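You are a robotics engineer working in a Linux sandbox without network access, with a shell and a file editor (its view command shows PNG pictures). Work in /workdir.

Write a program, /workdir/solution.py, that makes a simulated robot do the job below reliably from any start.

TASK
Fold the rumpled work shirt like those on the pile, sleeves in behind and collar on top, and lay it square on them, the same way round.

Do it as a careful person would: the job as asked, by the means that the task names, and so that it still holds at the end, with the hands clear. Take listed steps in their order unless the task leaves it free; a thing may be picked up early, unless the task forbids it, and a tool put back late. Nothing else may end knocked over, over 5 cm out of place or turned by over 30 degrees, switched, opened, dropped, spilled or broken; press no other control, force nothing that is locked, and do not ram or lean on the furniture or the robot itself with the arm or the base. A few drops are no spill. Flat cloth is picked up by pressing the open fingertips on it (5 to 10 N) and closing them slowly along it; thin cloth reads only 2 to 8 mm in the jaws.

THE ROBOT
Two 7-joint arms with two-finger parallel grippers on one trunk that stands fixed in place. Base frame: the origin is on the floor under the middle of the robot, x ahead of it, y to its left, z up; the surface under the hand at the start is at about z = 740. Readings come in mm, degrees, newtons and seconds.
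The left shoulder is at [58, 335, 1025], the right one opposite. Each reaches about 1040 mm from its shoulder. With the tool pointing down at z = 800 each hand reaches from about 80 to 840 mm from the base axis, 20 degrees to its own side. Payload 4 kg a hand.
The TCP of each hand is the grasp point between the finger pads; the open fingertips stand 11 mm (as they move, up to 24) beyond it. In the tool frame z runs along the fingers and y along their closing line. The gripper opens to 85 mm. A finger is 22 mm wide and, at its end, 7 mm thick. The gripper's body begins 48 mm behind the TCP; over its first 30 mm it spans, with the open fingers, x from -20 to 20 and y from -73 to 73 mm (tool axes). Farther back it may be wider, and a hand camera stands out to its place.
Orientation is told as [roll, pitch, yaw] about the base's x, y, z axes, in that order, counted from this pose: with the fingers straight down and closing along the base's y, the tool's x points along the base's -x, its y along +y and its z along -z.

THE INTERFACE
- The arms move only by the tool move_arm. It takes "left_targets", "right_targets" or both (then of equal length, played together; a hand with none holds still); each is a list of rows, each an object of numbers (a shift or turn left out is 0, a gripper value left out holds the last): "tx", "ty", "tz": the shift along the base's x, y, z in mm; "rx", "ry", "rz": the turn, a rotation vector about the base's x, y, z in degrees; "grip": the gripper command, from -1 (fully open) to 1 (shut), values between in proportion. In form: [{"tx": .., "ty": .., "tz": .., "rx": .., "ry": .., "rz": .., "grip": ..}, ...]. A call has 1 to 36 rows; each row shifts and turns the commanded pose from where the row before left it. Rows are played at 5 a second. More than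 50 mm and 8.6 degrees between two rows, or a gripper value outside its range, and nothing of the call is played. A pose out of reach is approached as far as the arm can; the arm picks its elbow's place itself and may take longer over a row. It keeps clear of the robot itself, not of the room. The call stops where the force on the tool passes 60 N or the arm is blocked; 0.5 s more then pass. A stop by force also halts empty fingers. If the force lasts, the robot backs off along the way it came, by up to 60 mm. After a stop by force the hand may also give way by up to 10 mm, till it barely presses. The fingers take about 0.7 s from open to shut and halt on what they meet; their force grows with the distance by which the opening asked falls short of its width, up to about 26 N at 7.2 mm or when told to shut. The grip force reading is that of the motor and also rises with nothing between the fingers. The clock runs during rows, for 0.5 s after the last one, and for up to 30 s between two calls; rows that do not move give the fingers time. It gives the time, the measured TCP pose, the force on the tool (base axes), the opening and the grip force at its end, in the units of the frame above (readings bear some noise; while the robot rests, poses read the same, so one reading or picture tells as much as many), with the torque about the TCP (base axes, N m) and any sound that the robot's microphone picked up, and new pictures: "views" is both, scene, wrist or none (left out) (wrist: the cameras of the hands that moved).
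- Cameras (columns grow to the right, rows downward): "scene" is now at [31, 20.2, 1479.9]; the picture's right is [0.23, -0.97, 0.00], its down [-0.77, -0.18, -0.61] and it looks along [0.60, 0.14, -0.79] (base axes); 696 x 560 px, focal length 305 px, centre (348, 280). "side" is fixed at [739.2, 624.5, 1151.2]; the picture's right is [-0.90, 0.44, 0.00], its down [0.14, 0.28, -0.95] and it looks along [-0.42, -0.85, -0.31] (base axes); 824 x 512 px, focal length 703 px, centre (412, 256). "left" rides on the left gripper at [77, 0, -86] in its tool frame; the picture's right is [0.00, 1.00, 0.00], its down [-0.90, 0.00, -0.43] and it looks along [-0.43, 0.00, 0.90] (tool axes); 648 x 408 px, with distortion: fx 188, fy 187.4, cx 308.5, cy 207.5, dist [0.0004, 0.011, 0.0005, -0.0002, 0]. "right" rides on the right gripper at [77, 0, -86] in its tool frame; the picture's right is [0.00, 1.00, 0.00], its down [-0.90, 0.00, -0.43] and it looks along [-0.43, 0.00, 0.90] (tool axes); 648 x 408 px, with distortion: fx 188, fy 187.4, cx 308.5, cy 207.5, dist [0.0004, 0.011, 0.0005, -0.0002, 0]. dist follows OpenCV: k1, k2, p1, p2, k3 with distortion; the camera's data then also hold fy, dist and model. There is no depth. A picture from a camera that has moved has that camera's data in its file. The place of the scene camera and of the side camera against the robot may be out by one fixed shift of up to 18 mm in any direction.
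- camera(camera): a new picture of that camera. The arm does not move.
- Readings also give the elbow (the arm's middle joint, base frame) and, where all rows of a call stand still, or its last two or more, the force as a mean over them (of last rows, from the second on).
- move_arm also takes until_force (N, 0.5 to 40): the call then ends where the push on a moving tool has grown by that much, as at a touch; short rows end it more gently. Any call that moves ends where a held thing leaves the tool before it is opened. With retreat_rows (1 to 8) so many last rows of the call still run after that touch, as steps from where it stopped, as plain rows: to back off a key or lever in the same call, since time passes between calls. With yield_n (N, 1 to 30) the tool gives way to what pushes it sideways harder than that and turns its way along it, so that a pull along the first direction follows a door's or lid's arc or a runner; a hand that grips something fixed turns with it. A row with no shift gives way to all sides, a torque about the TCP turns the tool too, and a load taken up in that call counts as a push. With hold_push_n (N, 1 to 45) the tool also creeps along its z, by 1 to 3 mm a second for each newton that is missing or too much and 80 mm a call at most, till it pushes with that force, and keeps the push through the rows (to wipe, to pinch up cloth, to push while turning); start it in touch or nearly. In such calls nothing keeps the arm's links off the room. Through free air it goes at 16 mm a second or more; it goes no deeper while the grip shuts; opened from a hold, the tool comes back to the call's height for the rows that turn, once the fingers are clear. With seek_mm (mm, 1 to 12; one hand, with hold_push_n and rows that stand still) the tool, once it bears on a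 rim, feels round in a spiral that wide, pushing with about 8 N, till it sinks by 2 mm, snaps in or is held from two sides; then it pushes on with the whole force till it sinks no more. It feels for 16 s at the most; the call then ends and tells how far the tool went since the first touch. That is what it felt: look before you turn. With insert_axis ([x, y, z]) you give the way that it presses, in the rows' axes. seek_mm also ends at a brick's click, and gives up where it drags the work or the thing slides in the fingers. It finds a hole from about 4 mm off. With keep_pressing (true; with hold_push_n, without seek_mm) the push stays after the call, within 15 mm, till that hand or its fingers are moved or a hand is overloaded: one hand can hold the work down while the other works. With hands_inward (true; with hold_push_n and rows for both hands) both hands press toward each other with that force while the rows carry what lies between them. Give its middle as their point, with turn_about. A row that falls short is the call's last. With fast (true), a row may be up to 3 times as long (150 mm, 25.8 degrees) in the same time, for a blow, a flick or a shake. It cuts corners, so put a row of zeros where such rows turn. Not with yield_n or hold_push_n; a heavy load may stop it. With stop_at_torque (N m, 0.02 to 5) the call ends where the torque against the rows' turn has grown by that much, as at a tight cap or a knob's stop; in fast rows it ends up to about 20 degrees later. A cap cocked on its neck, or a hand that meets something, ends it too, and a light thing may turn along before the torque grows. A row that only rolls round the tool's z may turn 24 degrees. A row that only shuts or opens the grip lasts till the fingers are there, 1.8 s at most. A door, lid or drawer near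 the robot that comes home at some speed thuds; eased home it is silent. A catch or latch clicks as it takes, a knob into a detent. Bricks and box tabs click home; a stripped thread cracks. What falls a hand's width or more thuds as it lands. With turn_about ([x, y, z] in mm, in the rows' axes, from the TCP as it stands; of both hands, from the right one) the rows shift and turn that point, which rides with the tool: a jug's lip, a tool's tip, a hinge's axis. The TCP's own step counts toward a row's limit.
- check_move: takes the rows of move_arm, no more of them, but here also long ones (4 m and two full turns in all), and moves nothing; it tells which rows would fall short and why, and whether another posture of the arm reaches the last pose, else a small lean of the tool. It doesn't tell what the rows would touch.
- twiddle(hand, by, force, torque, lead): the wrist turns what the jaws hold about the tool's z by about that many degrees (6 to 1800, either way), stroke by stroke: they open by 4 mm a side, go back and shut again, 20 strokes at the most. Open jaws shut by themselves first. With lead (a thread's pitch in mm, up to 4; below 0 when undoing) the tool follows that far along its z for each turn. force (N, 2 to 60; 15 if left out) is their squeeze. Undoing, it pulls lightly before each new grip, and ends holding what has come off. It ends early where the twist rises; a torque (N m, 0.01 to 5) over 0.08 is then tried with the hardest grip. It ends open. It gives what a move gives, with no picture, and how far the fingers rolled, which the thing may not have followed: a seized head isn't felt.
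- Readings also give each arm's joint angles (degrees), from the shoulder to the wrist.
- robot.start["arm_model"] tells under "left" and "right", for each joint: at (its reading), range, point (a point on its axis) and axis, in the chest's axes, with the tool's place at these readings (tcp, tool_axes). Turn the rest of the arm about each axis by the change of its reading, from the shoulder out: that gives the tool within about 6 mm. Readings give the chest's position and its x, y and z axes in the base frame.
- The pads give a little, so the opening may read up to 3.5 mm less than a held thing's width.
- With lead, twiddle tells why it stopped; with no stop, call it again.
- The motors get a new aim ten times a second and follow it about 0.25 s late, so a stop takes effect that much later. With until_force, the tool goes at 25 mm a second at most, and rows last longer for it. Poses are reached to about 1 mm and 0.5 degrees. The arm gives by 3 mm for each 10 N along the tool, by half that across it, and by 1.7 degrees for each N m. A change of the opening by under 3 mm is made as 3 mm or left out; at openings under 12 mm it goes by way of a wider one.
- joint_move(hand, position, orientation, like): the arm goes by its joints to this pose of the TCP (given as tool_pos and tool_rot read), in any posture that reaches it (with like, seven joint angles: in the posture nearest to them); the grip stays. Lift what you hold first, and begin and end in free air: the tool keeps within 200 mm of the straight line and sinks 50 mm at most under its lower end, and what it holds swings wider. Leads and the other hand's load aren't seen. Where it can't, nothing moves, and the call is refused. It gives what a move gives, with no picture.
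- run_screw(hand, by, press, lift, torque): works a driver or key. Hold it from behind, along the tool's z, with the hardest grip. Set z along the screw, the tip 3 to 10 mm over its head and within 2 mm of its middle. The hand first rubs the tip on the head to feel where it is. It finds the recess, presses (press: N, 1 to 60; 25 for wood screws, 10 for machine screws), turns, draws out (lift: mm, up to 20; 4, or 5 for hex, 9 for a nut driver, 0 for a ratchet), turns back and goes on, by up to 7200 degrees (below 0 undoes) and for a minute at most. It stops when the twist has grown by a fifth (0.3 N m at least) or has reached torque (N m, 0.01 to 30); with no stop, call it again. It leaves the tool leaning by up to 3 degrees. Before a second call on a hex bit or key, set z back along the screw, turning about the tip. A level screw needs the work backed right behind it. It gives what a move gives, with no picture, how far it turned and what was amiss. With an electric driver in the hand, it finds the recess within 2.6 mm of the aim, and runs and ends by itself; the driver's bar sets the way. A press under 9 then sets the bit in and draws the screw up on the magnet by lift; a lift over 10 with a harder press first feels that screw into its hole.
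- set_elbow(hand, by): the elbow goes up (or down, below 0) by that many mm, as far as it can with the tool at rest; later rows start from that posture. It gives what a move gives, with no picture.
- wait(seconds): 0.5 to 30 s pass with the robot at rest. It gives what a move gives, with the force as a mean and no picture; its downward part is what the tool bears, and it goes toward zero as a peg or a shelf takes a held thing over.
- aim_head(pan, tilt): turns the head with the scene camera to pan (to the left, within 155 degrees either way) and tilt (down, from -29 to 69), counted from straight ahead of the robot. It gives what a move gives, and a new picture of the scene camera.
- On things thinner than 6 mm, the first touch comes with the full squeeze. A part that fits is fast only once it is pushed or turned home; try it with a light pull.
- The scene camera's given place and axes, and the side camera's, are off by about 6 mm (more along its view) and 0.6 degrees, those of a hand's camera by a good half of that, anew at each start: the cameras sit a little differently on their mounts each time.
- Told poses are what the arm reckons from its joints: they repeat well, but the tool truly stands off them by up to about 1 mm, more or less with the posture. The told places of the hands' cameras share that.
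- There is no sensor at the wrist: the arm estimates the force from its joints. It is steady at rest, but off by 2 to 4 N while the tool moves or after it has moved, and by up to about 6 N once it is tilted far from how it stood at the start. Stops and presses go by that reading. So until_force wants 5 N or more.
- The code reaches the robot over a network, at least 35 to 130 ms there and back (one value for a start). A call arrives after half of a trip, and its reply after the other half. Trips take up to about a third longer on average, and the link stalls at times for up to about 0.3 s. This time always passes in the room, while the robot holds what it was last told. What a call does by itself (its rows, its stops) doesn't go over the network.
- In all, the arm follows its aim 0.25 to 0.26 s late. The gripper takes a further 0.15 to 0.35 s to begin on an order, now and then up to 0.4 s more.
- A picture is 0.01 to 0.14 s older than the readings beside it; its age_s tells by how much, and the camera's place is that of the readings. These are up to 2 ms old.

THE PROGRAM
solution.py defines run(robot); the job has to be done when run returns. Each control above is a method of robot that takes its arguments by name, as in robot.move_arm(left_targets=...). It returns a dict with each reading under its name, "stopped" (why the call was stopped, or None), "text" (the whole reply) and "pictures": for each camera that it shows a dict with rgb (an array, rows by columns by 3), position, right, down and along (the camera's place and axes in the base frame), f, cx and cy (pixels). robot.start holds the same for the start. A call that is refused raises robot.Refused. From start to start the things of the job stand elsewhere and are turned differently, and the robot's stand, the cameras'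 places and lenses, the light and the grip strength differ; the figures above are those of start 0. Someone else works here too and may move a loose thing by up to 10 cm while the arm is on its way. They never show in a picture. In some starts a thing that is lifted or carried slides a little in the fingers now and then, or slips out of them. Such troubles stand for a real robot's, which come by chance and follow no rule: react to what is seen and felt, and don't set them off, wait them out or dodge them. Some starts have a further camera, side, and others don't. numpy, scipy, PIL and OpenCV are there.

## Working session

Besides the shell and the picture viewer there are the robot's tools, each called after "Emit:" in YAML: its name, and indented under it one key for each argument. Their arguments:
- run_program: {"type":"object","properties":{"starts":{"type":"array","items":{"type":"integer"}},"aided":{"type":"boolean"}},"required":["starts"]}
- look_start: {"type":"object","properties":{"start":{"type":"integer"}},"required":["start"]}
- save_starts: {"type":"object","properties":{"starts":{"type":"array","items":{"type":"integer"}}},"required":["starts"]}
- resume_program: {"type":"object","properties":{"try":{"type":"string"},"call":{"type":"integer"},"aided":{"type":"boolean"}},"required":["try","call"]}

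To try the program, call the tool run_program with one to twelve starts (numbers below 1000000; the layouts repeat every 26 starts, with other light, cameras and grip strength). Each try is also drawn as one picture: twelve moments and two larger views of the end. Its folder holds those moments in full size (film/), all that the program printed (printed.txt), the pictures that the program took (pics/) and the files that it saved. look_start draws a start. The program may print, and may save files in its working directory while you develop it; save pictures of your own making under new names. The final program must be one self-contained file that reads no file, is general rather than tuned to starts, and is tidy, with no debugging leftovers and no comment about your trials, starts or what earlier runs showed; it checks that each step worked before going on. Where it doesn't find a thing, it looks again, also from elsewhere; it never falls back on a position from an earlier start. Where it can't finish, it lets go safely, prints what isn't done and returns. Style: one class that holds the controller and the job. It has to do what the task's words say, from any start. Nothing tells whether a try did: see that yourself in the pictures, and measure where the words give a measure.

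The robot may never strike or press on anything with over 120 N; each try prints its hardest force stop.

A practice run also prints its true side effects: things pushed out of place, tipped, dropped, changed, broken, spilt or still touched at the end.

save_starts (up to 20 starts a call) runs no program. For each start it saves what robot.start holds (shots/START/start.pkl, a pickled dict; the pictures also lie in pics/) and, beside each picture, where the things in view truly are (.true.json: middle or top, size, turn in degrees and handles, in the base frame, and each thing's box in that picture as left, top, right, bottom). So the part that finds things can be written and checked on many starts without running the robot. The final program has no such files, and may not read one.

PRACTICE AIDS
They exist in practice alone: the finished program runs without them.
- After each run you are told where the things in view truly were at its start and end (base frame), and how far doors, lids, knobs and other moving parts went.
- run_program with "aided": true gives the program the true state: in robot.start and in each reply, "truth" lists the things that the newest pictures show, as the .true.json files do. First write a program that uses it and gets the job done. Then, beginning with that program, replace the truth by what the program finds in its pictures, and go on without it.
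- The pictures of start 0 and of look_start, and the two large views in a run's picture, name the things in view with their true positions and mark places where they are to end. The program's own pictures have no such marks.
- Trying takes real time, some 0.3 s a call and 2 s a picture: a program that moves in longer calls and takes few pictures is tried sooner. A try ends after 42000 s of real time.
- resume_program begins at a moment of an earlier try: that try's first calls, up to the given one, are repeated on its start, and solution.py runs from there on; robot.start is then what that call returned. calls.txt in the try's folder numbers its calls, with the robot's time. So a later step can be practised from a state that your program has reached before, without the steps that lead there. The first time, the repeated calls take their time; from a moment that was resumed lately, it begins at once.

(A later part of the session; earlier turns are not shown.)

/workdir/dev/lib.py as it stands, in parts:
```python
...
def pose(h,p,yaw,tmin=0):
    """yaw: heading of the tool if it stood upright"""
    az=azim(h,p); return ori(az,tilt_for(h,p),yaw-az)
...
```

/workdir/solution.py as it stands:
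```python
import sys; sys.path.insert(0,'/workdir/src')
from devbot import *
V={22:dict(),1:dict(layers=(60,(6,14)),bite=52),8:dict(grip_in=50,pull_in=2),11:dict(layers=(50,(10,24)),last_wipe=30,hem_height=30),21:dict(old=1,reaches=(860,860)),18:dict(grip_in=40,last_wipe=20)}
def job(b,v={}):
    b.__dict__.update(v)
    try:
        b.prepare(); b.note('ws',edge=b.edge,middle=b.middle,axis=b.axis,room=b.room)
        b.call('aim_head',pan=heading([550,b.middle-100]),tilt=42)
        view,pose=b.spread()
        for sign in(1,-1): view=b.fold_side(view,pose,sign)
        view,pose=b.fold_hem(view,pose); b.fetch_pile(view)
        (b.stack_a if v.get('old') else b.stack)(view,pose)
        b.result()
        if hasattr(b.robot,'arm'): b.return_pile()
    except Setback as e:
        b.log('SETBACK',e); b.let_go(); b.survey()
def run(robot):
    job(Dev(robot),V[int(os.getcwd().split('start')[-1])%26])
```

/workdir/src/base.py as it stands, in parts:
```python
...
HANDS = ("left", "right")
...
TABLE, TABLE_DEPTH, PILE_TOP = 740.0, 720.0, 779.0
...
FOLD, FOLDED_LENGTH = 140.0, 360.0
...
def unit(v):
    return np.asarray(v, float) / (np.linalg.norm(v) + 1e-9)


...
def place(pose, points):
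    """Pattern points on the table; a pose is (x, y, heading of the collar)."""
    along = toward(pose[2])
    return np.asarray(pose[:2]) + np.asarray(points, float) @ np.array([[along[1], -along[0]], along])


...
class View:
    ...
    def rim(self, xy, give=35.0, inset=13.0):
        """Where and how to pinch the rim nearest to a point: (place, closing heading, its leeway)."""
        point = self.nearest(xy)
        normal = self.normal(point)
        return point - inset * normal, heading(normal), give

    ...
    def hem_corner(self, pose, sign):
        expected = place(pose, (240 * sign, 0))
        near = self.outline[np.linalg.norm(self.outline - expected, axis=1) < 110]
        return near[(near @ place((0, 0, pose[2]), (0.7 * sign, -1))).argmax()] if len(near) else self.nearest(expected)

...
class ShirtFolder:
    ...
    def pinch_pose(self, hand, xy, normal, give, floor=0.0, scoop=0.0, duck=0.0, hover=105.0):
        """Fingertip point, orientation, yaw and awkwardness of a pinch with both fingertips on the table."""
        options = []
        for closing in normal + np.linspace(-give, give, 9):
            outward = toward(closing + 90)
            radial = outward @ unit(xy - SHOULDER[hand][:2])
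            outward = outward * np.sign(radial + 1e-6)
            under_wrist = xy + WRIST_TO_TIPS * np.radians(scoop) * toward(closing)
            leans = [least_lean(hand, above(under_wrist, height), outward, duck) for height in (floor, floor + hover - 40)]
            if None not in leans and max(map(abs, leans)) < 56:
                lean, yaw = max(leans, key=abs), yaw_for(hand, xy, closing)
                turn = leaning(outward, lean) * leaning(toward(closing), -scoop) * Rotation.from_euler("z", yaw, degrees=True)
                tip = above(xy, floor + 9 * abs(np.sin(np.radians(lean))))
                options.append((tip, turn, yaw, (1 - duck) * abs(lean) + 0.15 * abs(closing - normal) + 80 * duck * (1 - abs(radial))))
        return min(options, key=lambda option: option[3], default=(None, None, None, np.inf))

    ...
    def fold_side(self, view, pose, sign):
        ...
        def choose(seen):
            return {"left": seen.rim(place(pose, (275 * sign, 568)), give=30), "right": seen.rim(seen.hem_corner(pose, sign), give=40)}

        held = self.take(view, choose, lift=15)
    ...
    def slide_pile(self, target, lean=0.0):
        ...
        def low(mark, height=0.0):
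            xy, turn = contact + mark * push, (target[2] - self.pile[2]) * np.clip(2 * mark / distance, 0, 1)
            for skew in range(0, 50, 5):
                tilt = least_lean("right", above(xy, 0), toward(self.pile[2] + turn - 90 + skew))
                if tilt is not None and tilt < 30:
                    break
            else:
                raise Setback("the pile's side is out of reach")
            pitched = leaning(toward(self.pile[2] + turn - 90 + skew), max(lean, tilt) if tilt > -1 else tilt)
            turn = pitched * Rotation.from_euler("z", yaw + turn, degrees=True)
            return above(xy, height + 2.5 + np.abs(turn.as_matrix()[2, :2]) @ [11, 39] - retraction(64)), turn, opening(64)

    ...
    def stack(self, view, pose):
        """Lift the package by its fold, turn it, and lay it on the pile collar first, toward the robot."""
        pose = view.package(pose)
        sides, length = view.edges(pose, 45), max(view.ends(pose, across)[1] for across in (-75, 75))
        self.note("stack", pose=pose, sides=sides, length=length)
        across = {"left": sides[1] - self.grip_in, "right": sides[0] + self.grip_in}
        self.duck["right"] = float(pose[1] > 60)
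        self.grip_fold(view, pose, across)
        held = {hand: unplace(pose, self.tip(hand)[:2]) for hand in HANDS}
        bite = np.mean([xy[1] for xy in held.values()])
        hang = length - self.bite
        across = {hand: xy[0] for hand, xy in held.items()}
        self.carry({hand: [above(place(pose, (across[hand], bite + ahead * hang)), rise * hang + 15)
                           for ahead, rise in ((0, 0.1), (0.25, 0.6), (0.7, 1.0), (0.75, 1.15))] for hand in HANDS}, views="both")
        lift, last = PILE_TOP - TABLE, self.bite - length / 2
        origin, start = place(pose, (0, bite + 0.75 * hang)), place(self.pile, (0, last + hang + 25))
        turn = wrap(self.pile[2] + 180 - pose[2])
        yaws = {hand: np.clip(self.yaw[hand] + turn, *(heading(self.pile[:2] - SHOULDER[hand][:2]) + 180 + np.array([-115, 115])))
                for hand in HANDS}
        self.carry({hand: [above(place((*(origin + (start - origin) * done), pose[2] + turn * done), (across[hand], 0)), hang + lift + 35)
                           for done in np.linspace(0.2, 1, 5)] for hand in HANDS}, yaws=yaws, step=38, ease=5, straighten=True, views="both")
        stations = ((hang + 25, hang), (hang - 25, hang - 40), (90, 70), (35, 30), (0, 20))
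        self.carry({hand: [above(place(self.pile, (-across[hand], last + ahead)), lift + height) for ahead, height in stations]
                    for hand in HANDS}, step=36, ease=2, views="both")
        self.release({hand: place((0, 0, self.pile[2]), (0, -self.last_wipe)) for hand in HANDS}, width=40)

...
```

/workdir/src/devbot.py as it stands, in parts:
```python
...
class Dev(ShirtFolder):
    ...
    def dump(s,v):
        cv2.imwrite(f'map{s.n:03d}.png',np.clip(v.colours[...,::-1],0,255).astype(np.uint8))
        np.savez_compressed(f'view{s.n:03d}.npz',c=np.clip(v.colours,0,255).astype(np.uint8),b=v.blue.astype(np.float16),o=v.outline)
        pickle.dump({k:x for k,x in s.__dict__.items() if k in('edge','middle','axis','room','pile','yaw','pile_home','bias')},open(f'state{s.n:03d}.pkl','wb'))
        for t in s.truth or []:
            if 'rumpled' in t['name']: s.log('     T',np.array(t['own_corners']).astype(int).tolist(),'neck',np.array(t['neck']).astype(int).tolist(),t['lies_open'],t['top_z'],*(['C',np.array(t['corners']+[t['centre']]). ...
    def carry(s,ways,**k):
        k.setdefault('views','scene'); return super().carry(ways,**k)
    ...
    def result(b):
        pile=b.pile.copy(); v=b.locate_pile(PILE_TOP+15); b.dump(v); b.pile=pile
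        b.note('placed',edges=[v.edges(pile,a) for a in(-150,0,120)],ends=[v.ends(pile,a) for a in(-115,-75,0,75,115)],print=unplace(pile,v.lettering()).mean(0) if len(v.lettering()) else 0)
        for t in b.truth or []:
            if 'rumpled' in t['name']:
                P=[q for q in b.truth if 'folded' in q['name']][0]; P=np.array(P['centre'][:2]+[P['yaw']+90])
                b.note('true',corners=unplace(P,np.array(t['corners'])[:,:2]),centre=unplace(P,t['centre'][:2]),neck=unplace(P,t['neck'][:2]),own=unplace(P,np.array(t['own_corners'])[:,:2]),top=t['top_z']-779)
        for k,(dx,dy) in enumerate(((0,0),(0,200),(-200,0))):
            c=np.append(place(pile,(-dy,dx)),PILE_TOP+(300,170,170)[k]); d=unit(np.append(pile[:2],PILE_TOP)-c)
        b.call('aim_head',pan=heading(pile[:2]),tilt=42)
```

```bash
cd /workdir && python3 - <<'E'
s=open('src/devbot.py').read()
s=s.replace("""            if 'rumpled' in t['name']:
                P=""","""            if 'rumpled' in t['name'] and any('folded' in q['name'] for q in b.truth):
                P=""")
s=s.replace("""        for k,(dx,dy) in enumerate(((0,0),(0,200),(-200,0))):
            c=np.append(place(pile,(-dy,dx)),PILE_TOP+(300,170,170)[k]); d=unit(np.append(pile[:2],PILE_TOP)-c)
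""","")
open('src/devbot.py','w').write(s)
E
time python3 dev/mock2.py 22 1 8 11 21 18 2>&1 | tail -60
```

```text
== 22 t 225 middle -38
#87 [163.2|3] release<fold_hem(5) L[557, 217, 854] t11 j3,7:-36,5 R[785, 217, 854] t38 j3,7:7,-33  CLOSE 34 (4, 4, 2)
#104 [192.2|3] approach<pinch(4) L[744, -45, 844] t20 j3,7:4,-9 R[564, -61, 847] t5 j3,7:-1,-23  CLOSE -6 (3, 2, 4)
#105 [194.0|3] pinch<take(6) L[780, -52, 761] t20 j3,7:4,-9 R[564, -52, 758] t4 j3,7:-1,-23  CLOSE 1 (0, 1, 2)
#106 [197.0|3] stack<job(12) L[779, 183, 1115] t25 j3,7:-2,13 R[563, 182, 1115] t23 j3,7:4,-44  CLOSE -15 (6, 1, 2)
#107 [202.2|3] stack<job(23) L[859, -230, 1127] t66 j3,7:9,-84 R[821, -443, 1127] t30 j3,7:-6,87  CLOSE 36 (4, 2, 4)
== 1 t 224 middle 12
#84 [156.8|2] release<fold_hem(5) L[514, 266, 854] t6 j3,7:-35,13 R[741, 267, 854] t37 j3,7:2,-40  CLOSE 34 (4, 4, 2)
#101 [185.4|3] approach<pinch_layers(4) L[724, -2, 845] t12 j3,7:4,-11 R[520, -8, 845] t5 j3,7:-5,-32  CLOSE 1 (3, 1, 1)
#102 [186.8|3] pinch_layers<grip_fold(4) L[746, 1, 742] t12 j3,7:4,-11 R[520, 3, 740] t5 j3,7:-5,-32  CLOSE 5 (0, 1, 1)
#103 [188.4|3] pinch_layers<grip_fold(5) L[754, 23, 747] t18 j3,7:9,-15 R[520, 26, 745] t13 j3,7:-11,-26  CLOSE 5 (3, 1, 2)
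#104 [191.6|3] stack<job(13) L[753, 254, 1107] t19 j3,7:-1,14 R[520, 254, 1107] t26 j3,7:0,-52  CLOSE -20 (7, 1, 2)
#105 [197.0|3] stack<job(24) L[860, -120, 1120] t54 j3,7:11,-95 R[892, -352, 1120] t39 j3,7:-12,96  CLOSE 37 (0, 1, 2)
== 8 t 220 middle 12
#86 [160.8|2] release<fold_hem(5) L[490, 267, 854] t4 j3,7:-28,18 R[718, 266, 854] t34 j3,7:7,-39  CLOSE 39 (4, 4, 2)
#99 [181.2|3] approach<pinch(4) L[685, -11, 848] t7 j3,7:-18,-36 R[514, -11, 847] t5 j3,7:-23,-44  CLOSE -3 (3, 1, 2)
#102 [187.0|3] pinch<take(6) L[694, -2, 759] t7 j3,7:2,-32 R[514, -2, 758] t4 j3,7:2,-27  CLOSE -11 (0, 1, 1)
#103 [190.0|3] stack<job(12) L[693, 233, 1115] t11 j3,7:-3,-9 R[513, 232, 1115] t23 j3,7:8,-49  CLOSE -27 (6, 1, 2)
#104 [196.0|3] stack<job(27) L[702, -366, 1127] t60 j3,7:4,-99 R[755, -538, 1127] t24 j3,7:-5,110  CLOSE 20 (7, 2, 4)
== 11 t 178 middle 64
#77 [141.6|2] release<fold_hem(5) L[490, 267, 860] t4 j3,7:-32,16 R[718, 266, 860] t34 j3,7:2,-41  CLOSE 40 (4, 4, 2)
#84 [150.4|3] approach<pinch_layers(4) L[701, -16, 848] t12 j3,7:-22,-22 R[496, -20, 847] t10 j3,7:-6,-26  CLOSE 19 (3, 1, 1)
#86 [153.8|3] pinch_layers<grip_fold(4) L[720, -3, 745] t12 j3,7:3,-15 R[496, -2, 744] t9 j3,7:-6,-26  CLOSE 11 (0, 1, 2)
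#87 [155.2|3] pinch_layers<grip_fold(4) L[727, 13, 749] t26 j3,7:12,-24 R[496, 16, 748] t23 j3,7:-21,-13  CLOSE 5 (2, 1, 1)
#88 [158.6|3] stack<job(14) L[726, 250, 1115] t15 j3,7:-4,12 R[495, 249, 1115] t24 j3,7:5,-52  CLOSE -20 (8, 1, 2)
#89 [164.6|3] stack<job(27) L[636, -327, 1127] t47 j3,7:5,-98 R[676, -554, 1127] t13 j3,7:-7,113  CLOSE 33 (0, 1, 2)
== 21 t 222 middle -32
#100 [182.6|3] approach<pinch_layers(5) L[707, 260, 843] t13 j3,7:3,7 R[453, 238, 828] t38 j3,7:-8,-86  CLOSE 21 (4, 0, 1)
#101 [184.0|3] pinch_layers<stack_a(4) L[708, 235, 741] t13 j3,7:2,8 R[518, 241, 746] t38 j3,7:-6,-85  CLOSE 39 (0, 0, 1)
#103 [189.8|3] stack_a<job(16) L[708, 3, 1064] t19 j3,7:12,-24 R[532, 3, 1064] t18 j3,7:-49,-30  CLOSE 24 (15, 2, 4)
#104 [194.2|3] stack_a<job(19) L[408, -248, 1083] t13 j3,7:21,-120 R[450, -419, 1083] t0 j3,7:-85,99  CLOSE 23 (1, 2, 4)
== 18 t 139 middle 470
SETBACK the cloth is out of reach
real	0m18.475s
user	0m17.932s
sys	0m0.368s
```

```bash
cd /workdir && grep -v "   J" /tmp/mock_start18/log.txt | grep -v "scan\|raise_el" | tail -22 | cut -c1-170
```

```text
   >> side sign=-1.0 pose=[1006.3, 291.5, 139.1] cost=0.979 expected=1.0 up=0.0
#42 [78.8|1] approach<pinch(4) L[472, 680, 1075] w44.00000000000001 t0 F0 j3,7:28,-25 R[472, 260, 1075] w44.00000000000001 t19 F0 j3,7:5,-27 
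#44 [82.0|1] approach<pinch(3) L[415, 466, 845] w44.00000000000001 t0 F0 j3,7:3,-52 R[788, 97, 830] w44.00000000000001 t37 F0 j3,7:5,-5 
#45 [83.8|1] pinch<take(6) L[414, 467, 771] w4 t0 F0 j3,7:2,-51 R[844, 126, 776] w4 t37 F0 j3,7:5,-5 
#46 [87.2|1] lay<lay_by_side(14) L[240, 679, 1397] w4 t33 F0 j3,7:13,14 R[239, 142, 1396] w4 t36 F0 j3,7:4,-68 
#47 [92.0|1] lay<lay_by_side(21) L[836, 678, 748] w4 t24 F0 j3,7:8,-22 R[813, 142, 748] w4 t32 F0 j3,7:5,-29 
#48 [93.6|1] release<lay(5) L[874, 693, 838] w24.0 t33 F0 j3,7:7,-22 R[850, 127, 838] w24.0 t38 F0 j3,7:5,-27 
   >> flat? pose=[628.0, 138.0, 90.0] collar=0.626 length=640.7 skew=0.032 hem=0.032 width=480.0 up=1.0 creases=0.0
#51 [97.8|1] approach<pinch(7) L[472, 680, 1075] w44.00000000000001 t0 F0 j3,7:5,16 R[472, 260, 1075] w44.00000000000001 t19 F0 j3,7:-11,77 
#53 [100.8|2] approach<pinch(2) L[372, 700, 845] w44.00000000000001 t0 F0 j3,7:4,27 R[397, 147, 845] w44.00000000000001 t0 F0 j3,7:3,82 
#54 [102.6|2] pinch<take(6) L[372, 700, 770] w4 t0 F0 j3,7:4,28 R[397, 147, 770] w4 t0 F0 j3,7:3,82 
#55 [105.4|2] lay<lay_by_side(11) L[240, 679, 1397] w4 t33 F0 j3,7:8,39 R[240, 142, 1397] w4 t36 F0 j3,7:16,9 
#56 [110.2|2] lay<lay_by_side(21) L[837, 678, 748] w4 t24 F0 j3,7:3,1 R[813, 142, 748] w4 t32 F0 j3,7:15,49 
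#57 [111.8|2] release<lay(5) L[875, 693, 838] w24.0 t33 F0 j3,7:3,1 R[850, 127, 838] w24.0 t38 F0 j3,7:15,51 
   >> flat? pose=[628.0, 138.0, 90.0] collar=0.626 length=640.7 skew=0.032 hem=0.032 width=480.0 up=0.0 creases=0.0
SETBACK the cloth is out of reach
#61 [117.4|2] let_go<job(3) L[472, 680, 1145] w50.0 t0 F0 j3,7:-2,40 R[472, 260, 1075] w85.0 t19 F0 j3,7:3,-54 
#62 [118.2|2] let_go<job(1) L[472, 680, 1075] w50.0 t0 F0 j3,7:-2,40 R[472, 260, 1075] w85.0 t19 F0 j3,7:3,-54 
#63 [119.4|2] let_go<job(3) L[472, 680, 1075] w50.0 t0 F0 j3,7:-2,40 R[459, 241, 1141] w50.0 t19 F0 j3,7:3,-55 
#64 [120.2|2] let_go<job(1) L[472, 680, 1075] w50.0 t0 F0 j3,7:-2,40 R[472, 260, 1075] w50.0 t19 F0 j3,7:3,-54 
#65 [128.2|2] home<let_go(0) L[480, 290, 1078] w50.0 t0 F0 j3,7:0,-5 R[472, 260, 1075] w50.0 t19 F0 j3,7:3,-54 
#66 [136.2|2] home<let_go(0) L[480, 290, 1078] w50.0 t0 F0 j3,7:0,-5 R[480, -290, 1078] w50.0 t0 F0 j3,7:2,-5 
```

```bash
cd /workdir && python3 - <<'E'
s=open('src/base.py').read()
def rep(a,b):
    global s
    assert a in s,a
    s=s.replace(a,b)
rep('''            return {"left": seen.rim(place(pose, (275 * sign, 568)), give=30), "right": seen.rim(seen.hem_corner(pose, sign), give=40)}
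''','''            shoulder = seen.rim(place(pose, (268, 590)), give=55) if sign > 0 else seen.rim(place(pose, (-275, 568)), give=30)
            return {"left": shoulder, "right": seen.rim(seen.hem_corner(pose, sign), give=40)}
''')
rep('(1 - duck) * abs(lean)','(not duck) * abs(lean)')
rep('self.duck["right"] = float(pose[1] > 60)','self.duck["right"] = 1.6')
rep('((0, 0.1), (0.25, 0.6), (0.7, 1.0), (0.75, 1.15))] for hand in HANDS}, views="both")','((0, 0.1), (0.15, 0.5), (0.3, 0.9), (0.2, 1.15))] for hand in HANDS}, step=38, views="both")')
rep('bite + 0.75 * hang','bite + 0.2 * hang')
open('src/base.py','w').write(s)
E
time python3 dev/mock2.py 22 1 8 11 18 10 5 25 3 6 20 2>&1 | grep -v "release<fold_hem.*CLOSE [34]" | tail -70
```

```text
== 22 t 229 middle -38
== 1 t 223 middle 12
== 8 t 222 middle 12
#104 [195.8|3] stack<job(23) L[702, -365, 1127] t60 j3,7:5,-99 R[755, -538, 1127] t24 j3,7:9,113  CLOSE 39 (7, 2, 4)
== 11 t 177 middle 64
== 18 t 191 middle 470
== 10 t 195 middle 403
== 5 t 188 middle 404
== 25 t 188 middle 332
#81 [151.0|2] fold_hem<job(9) L[718, -274, 810] t34 j3,7:4,-40 R[490, -275, 810] t4 j3,7:0,26  CLOSE 36 (8, 2, 4)
#82 [154.2|3] fold_hem<job(13) L[718, 229, 764] t0 j3,7:3,-7 R[490, 228, 764] t26 j3,7:2,-14  CLOSE 40 (0, 2, 4)
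== 3 t 228 middle 62
#85 [158.4|3] fold_hem<job(13) L[554, 209, 764] t11 j3,7:-17,8 R[781, 209, 764] t35 j3,7:6,-34  CLOSE 40 (12, 4, 2)
#86 [160.0|3] release<fold_hem(5) L[554, 267, 854] t10 j3,7:-25,19 R[781, 267, 854] t44 j3,7:6,-36  CLOSE 26 (4, 4, 2)
#117 [215.8|3] approach<slide_pile(3) L[440, 307, 1075] t0 j3,7:8,-2 R[680, -38, 838] t13 j3,7:34,54  row 2 right out of reach row 0 17 3 [ 33.  75.  34.  11. -21. 102.  54.]
== 6 t 219 middle -138
#78 [145.2|3] approach<pinch(4) L[437, -413, 828] t40 j3,7:20,-39 R[718, -463, 846] t4 j3,7:12,18  CLOSE 10 (3, 1, 0)
#81 [151.0|3] pinch<take(6) L[490, -456, 768] t40 j3,7:-3,-45 R[718, -456, 762] t3 j3,7:3,16  CLOSE 26 (0, 1, 0)
#98 [179.6|3] approach<pinch(3) L[674, -144, 844] t21 j3,7:5,-21 R[478, -168, 847] t12 j3,7:-21,-8  CLOSE 24 (2, 2, 4)
#100 [183.4|3] pinch<take(6) L[712, -152, 761] t21 j3,7:5,-20 R[496, -152, 760] t12 j3,7:0,16  CLOSE 30 (0, 2, 4)
#101 [186.6|3] stack<job(13) L[711, -89, 1115] t31 j3,7:-3,-8 R[496, -89, 1115] t16 j3,7:17,-6  CLOSE 38 (12, 2, 4)
#102 [191.4|3] stack<job(21) L[738, -307, 1127] t57 j3,7:8,-97 R[797, -515, 1127] t29 j3,7:13,118  CLOSE 37 (1, 2, 4)
== 20 t 223 middle -88
real	0m36.540s
user	0m34.913s
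sys	0m0.702s
```

```bash
cd /workdir && sed -i 's/tilt = least_lean("right", above(xy, 0), toward/tilt = least_lean("right", above(xy, 60 * (mark < 0)), toward/' src/base.py && python3 dev/mock2.py 3 21 2>&1 | tail
```

```text
== 3 t 226 middle 62
#85 [158.4|3] fold_hem<job(13) L[554, 209, 764] t11 j3,7:-17,8 R[781, 209, 764] t35 j3,7:6,-34  CLOSE 40 (12, 4, 2)
#86 [160.0|3] release<fold_hem(5) L[554, 267, 854] t10 j3,7:-25,19 R[781, 267, 854] t44 j3,7:6,-36  CLOSE 26 (4, 4, 2)
#116 [213.8|3] approach<slide_pile(3) L[440, 307, 1075] t0 j3,7:8,-2 R[680, -38, 838] t13 j3,7:34,54  row 2 right out of reach row 0 17 3 [ 33.  75.  34.  11. -21. 102.  54.]
== 21 t 222 middle -32
#100 [182.8|3] approach<pinch_layers(5) L[707, 260, 843] t13 j3,7:3,7 R[453, 238, 828] t38 j3,7:-8,-86  CLOSE 21 (4, 0, 1)
#101 [184.2|3] pinch_layers<stack_a(4) L[708, 235, 741] t13 j3,7:2,8 R[518, 241, 746] t38 j3,7:-6,-86  CLOSE 39 (0, 0, 1)
#103 [190.0|3] stack_a<job(16) L[708, 3, 1064] t19 j3,7:12,-23 R[532, 3, 1064] t18 j3,7:-50,-30  CLOSE 24 (15, 2, 4)
#104 [194.4|3] stack_a<job(19) L[408, -248, 1083] t13 j3,7:21,-120 R[450, -419, 1083] t0 j3,7:-85,99  CLOSE 23 (1, 2, 4)
```

Emit:
run_program:
  starts: [22,1,8,11,21,18]
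  aided: true

```text
start 22: the program ran to its end; ended at 347 s after 142 calls; force stops 0; side effects: none; picture: runs/016_start22/film.png
truly, at the start (base frame, mm): rumpled work shirt middle [666.0, -124.0, 785.0], its own corners (two of the hem, then the upper outer ends) [[670.0, -113.0, 795.0], [579.0, -117.0, 741.0], [647.0, -106.0, 741.0], [641.0, -247.0, 741.0]], the middle of its top edge [654.0, -161.0, 744.0], 13% lying open
truly, at the end (base frame, mm): rumpled work shirt middle [641.0, -769.0, 792.0], its own corners (two of the hem, then the upper outer ends) [[730.0, -691.0, 781.0], [770.0, -867.0, 781.0], [771.0, -881.0, 783.0], [738.0, -709.0, 795.0]], the middle of its top edge [842.0, -785.0, 776.0], 32% lying open; folded work shirt middle [653.0, -756.0, 769.0], turned -98.0 degrees; folded work shirt middle [647.0, -765.0, 749.0], turned -99.0 degrees; boxed cell middle [618.0, 355.0, 750.0], turned 5.0 degrees; brown accessory box lid flap middle [583.0, 478.0, 741.0], turned to 0.0 degrees (shut 90.0, open 0.0)
truly, parts that move: brown accessory box lid flap turns from 90 (shut) to 0 (open) degrees: 0 at the start, 0 to 0 on the way, 0 at the end; brown accessory box left lid wing turns from 90 (shut) to 0 (open) degrees: 0 at the start, 0 to 0 on the way, 0 at the end; brown accessory box lid turns from 90 (shut) to 0 (open) degrees: 0 at the start, 0 to 0 on the way, 0 at the end; brown accessory box left back ear turns from 90 (shut) to 0 (open) degrees: 0 at the start, 0 to 0 on the way, 0 at the end; brown accessory box right lid wing turns from 90 (shut) to 0 (open) degrees: 0 at the start, 0 to 0 on the way, 0 at the end; brown accessory box back wall turns from 90 (shut) to 0 (open) degrees: -0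 at the start, -0 to -0 on the way, -0 at the end

start 1: the program ran to its end; ended at 360 s after 155 calls; force stops 0; side effects: none; picture: runs/016_start1/film.png
truly, at the start (base frame, mm): rumpled work shirt middle [549.0, 19.0, 785.0], its own corners (two of the hem, then the upper outer ends) [[551.0, 31.0, 795.0], [464.0, 8.0, 741.0], [527.0, 34.0, 741.0], [551.0, -106.0, 741.0]], the middle of its top edge [545.0, -19.0, 744.0], 13% lying open; boxed cell middle [568.0, 405.0, 750.0], turned 5.0 degrees
truly, at the end (base frame, mm): rumpled work shirt middle [675.0, -640.0, 792.0], its own corners (two of the hem, then the upper outer ends) [[747.0, -558.0, 788.0], [806.0, -740.0, 784.0], [816.0, -749.0, 790.0], [756.0, -555.0, 802.0]], the middle of its top edge [872.0, -588.0, 767.0], 30% lying open; folded work shirt middle [687.0, -648.0, 769.0], turned -77.0 degrees; boxed cell middle [568.0, 405.0, 750.0], turned 5.0 degrees; folded work shirt middle [691.0, -645.0, 749.0], turned -80.0 degrees; brown accessory box lid flap middle [533.0, 528.0, 741.0], turned to 0.0 degrees (shut 90.0, open 0.0)
truly, parts that move: brown accessory box lid flap turns from 90 (shut) to 0 (open) degrees: 0 at the start, 0 to 0 on the way, 0 at the end; brown accessory box left lid wing turns from 90 (shut) to 0 (open) degrees: 0 at the start, 0 to 0 on the way, 0 at the end; brown accessory box lid turns from 90 (shut) to 0 (open) degrees: 0 at the start, 0 to 0 on the way, 0 at the end; brown accessory box left back ear turns from 90 (shut) to 0 (open) degrees: 0 at the start, 0 to 0 on the way, 0 at the end; brown accessory box right lid wing turns from 90 (shut) to 0 (open) degrees: 0 at the start, 0 to 0 on the way, 0 at the end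; brown accessory box right back ear turns from 90 (shut) to 0 (open) degrees: 0 at the start, 0 to 0 on the way, 0 at the end; brown accessory box back wall turns from 90 (shut) to 0 (open) degrees: -0 at the start, -0 to -0 on the way, -0 at the end

start 8: the program ran to its end; ended at 523 s after 208 calls; force stops 0; side effects: none; picture: runs/016_start8/film.png
truly, at the start (base frame, mm): rumpled work shirt middle [490.0, -54.0, 785.0], its own corners (two of the hem, then the upper outer ends) [[494.0, -43.0, 795.0], [404.0, -45.0, 741.0], [471.0, -35.0, 741.0], [463.0, -176.0, 741.0]], the middle of its top edge [477.0, -90.0, 744.0], 13% lying open; boxed cell middle [468.0, 405.0, 750.0], turned 5.0 degrees
truly, at the end (base frame, mm): rumpled work shirt middle [655.0, 65.0, 748.0], its own corners (two of the hem, then the upper outer ends) [[433.0, -127.0, 760.0], [779.0, -348.0, 747.0], [444.0, 42.0, 745.0], [613.0, 369.0, 750.0]], the middle of its top edge [670.0, 339.0, 751.0], 52% lying open; boxed cell middle [468.0, 405.0, 750.0], turned 5.0 degrees
truly, parts that move: brown accessory box lid flap turns from 90 (shut) to 0 (open) degrees: 0 at the start, 0 to 0 on the way, 0 at the end; brown accessory box left lid wing turns from 90 (shut) to 0 (open) degrees: 0 at the start, 0 to 0 on the way, 0 at the end; brown accessory box lid turns from 90 (shut) to 0 (open) degrees: 0 at the start, 0 to 0 on the way, 0 at the end; brown accessory box left back ear turns from 90 (shut) to 0 (open) degrees: 0 at the start, 0 to 0 on the way, 0 at the end; brown accessory box right lid wing turns from 90 (shut) to 0 (open) degrees: 0 at the start, 0 to 0 on the way, 0 at the end; brown accessory box back wall turns from 90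 (shut) to 0 (open) degrees: -0 at the start, -0 to -0 on the way, -0 at the end; brown accessory box right back ear turns from 90 (shut) to 0 (open) degrees: 0 at the start, 0 to 0 on the way, 0 at the end; brown accessory box left side turns from 90 (shut) to 0 (open) degrees: 0 at the start, 0 to 0 on the way, 0 at the end

start 11: the program ran to its end; ended at 294 s after 111 calls; force stops 0; side effects: none; picture: runs/016_start11/film.png
truly, at the start (base frame, mm): rumpled work shirt middle [477.0, 70.0, 785.0], its own corners (two of the hem, then the upper outer ends) [[478.0, 82.0, 795.0], [392.0, 54.0, 741.0], [454.0, 83.0, 741.0], [486.0, -55.0, 741.0]], the middle of its top edge [475.0, 32.0, 744.0], 13% lying open; boxed cell middle [468.0, 455.0, 750.0], turned 5.0 degrees; folded work shirt middle [457.0, -483.0, 769.0], turned -80.0 degrees; brown accessory box lid flap middle [433.0, 578.0, 741.0], turned to 0.0 degrees (shut 90.0, open 0.0)
truly, at the end (base frame, mm): rumpled work shirt middle [440.0, -478.0, 794.0], its own corners (two of the hem, then the upper outer ends) [[529.0, -374.0, 782.0], [580.0, -574.0, 792.0], [575.0, -560.0, 795.0], [516.0, -408.0, 805.0]], the middle of its top edge [641.0, -431.0, 778.0], 31% lying open; folded work shirt middle [457.0, -483.0, 769.0], turned -80.0 degrees; folded work shirt middle [462.0, -482.0, 749.0], turned -83.0 degrees
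truly, parts that move: brown accessory box lid flap turns from 90 (shut) to 0 (open) degrees: 0 at the start, 0 to 0 on the way, 0 at the end; brown accessory box left lid wing turns from 90 (shut) to 0 (open) degrees: 0 at the start, 0 to 0 on the way, 0 at the end; brown accessory box lid turns from 90 (shut) to 0 (open) degrees: 0 at the start, 0 to 0 on the way, 0 at the end; brown accessory box left back ear turns from 90 (shut) to 0 (open) degrees: 0 at the start, 0 to 0 on the way, 0 at the end; brown accessory box right lid wing turns from 90 (shut) to 0 (open) degrees: 0 at the start, 0 to 0 on the way, 0 at the end

start 21: the program ran to its end; ended at 524 s after 203 calls; force stops 0; side effects: none; picture: runs/016_start21/film.png
truly, at the start (base frame, mm): rumpled work shirt middle [516.0, -131.0, 785.0], its own corners (two of the hem, then the upper outer ends) [[520.0, -120.0, 795.0], [429.0, -126.0, 741.0], [496.0, -113.0, 741.0], [494.0, -254.0, 741.0]], the middle of its top edge [504.0, -168.0, 744.0], 13% lying open; boxed cell middle [518.0, 355.0, 750.0], turned 5.0 degrees
truly, at the end (base frame, mm): rumpled work shirt middle [598.0, -546.0, 794.0], its own corners (two of the hem, then the upper outer ends) [[699.0, -546.0, 781.0], [493.0, -536.0, 808.0], [655.0, -681.0, 782.0], [716.0, -455.0, 790.0]], the middle of its top edge [795.0, -546.0, 794.0], 27% lying open; boxed cell middle [518.0, 355.0, 750.0], turned 5.0 degrees; folded work shirt middle [626.0, -585.0, 769.0], turned -73.0 degrees; folded work shirt middle [631.0, -585.0, 749.0], turned -76.0 degrees; brown accessory box lid flap middle [483.0, 478.0, 741.0], turned to 0.0 degrees (shut 90.0, open 0.0)
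truly, parts that move: brown accessory box lid flap turns from 90 (shut) to 0 (open) degrees: 0 at the start, 0 to 0 on the way, 0 at the end; brown accessory box left lid wing turns from 90 (shut) to 0 (open) degrees: 0 at the start, 0 to 0 on the way, 0 at the end; brown accessory box lid turns from 90 (shut) to 0 (open) degrees: 0 at the start, 0 to 0 on the way, 0 at the end; brown accessory box left back ear turns from 90 (shut) to 0 (open) degrees: 0 at the start, 0 to 0 on the way, 0 at the end; brown accessory box right lid wing turns from 90 (shut) to 0 (open) degrees: 0 at the start, 0 to 0 on the way, 0 at the end; brown accessory box back wall turns from 90 (shut) to 0 (open) degrees: -0 at the start, -0 to -0 on the way, -0 at the end; brown accessory box right back ear turns from 90 (shut) to 0 (open) degrees: 0 at the start, 0 to 0 on the way, 0 at the end

start 18: the program ran to its end; ended at 117 s after 50 calls; force stops 0; side effects: none; picture: runs/016_start18/film.png
truly, at the start (base frame, mm): rumpled work shirt middle [541.0, 495.0, 785.0], its own corners (two of the hem, then the upper outer ends) [[542.0, 507.0, 795.0], [456.0, 482.0, 741.0], [519.0, 509.0, 741.0], [545.0, 370.0, 741.0]], the middle of its top edge [538.0, 457.0, 744.0], 13% lying open; folded work shirt middle [604.0, -51.0, 769.0], turned -90.0 degrees; folded work shirt middle [610.0, -60.0, 749.0], turned -93.0 degrees
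truly, at the end (base frame, mm): rumpled work shirt middle [577.0, 433.0, 762.0], its own corners (two of the hem, then the upper outer ends) [[565.0, 491.0, 759.0], [636.0, 695.0, 742.0], [594.0, 627.0, 742.0], [513.0, 146.0, 741.0]], the middle of its top edge [540.0, 409.0, 743.0], 29% lying open; boxed cell middle [568.0, 905.0, 750.0], turned 5.0 degrees
```

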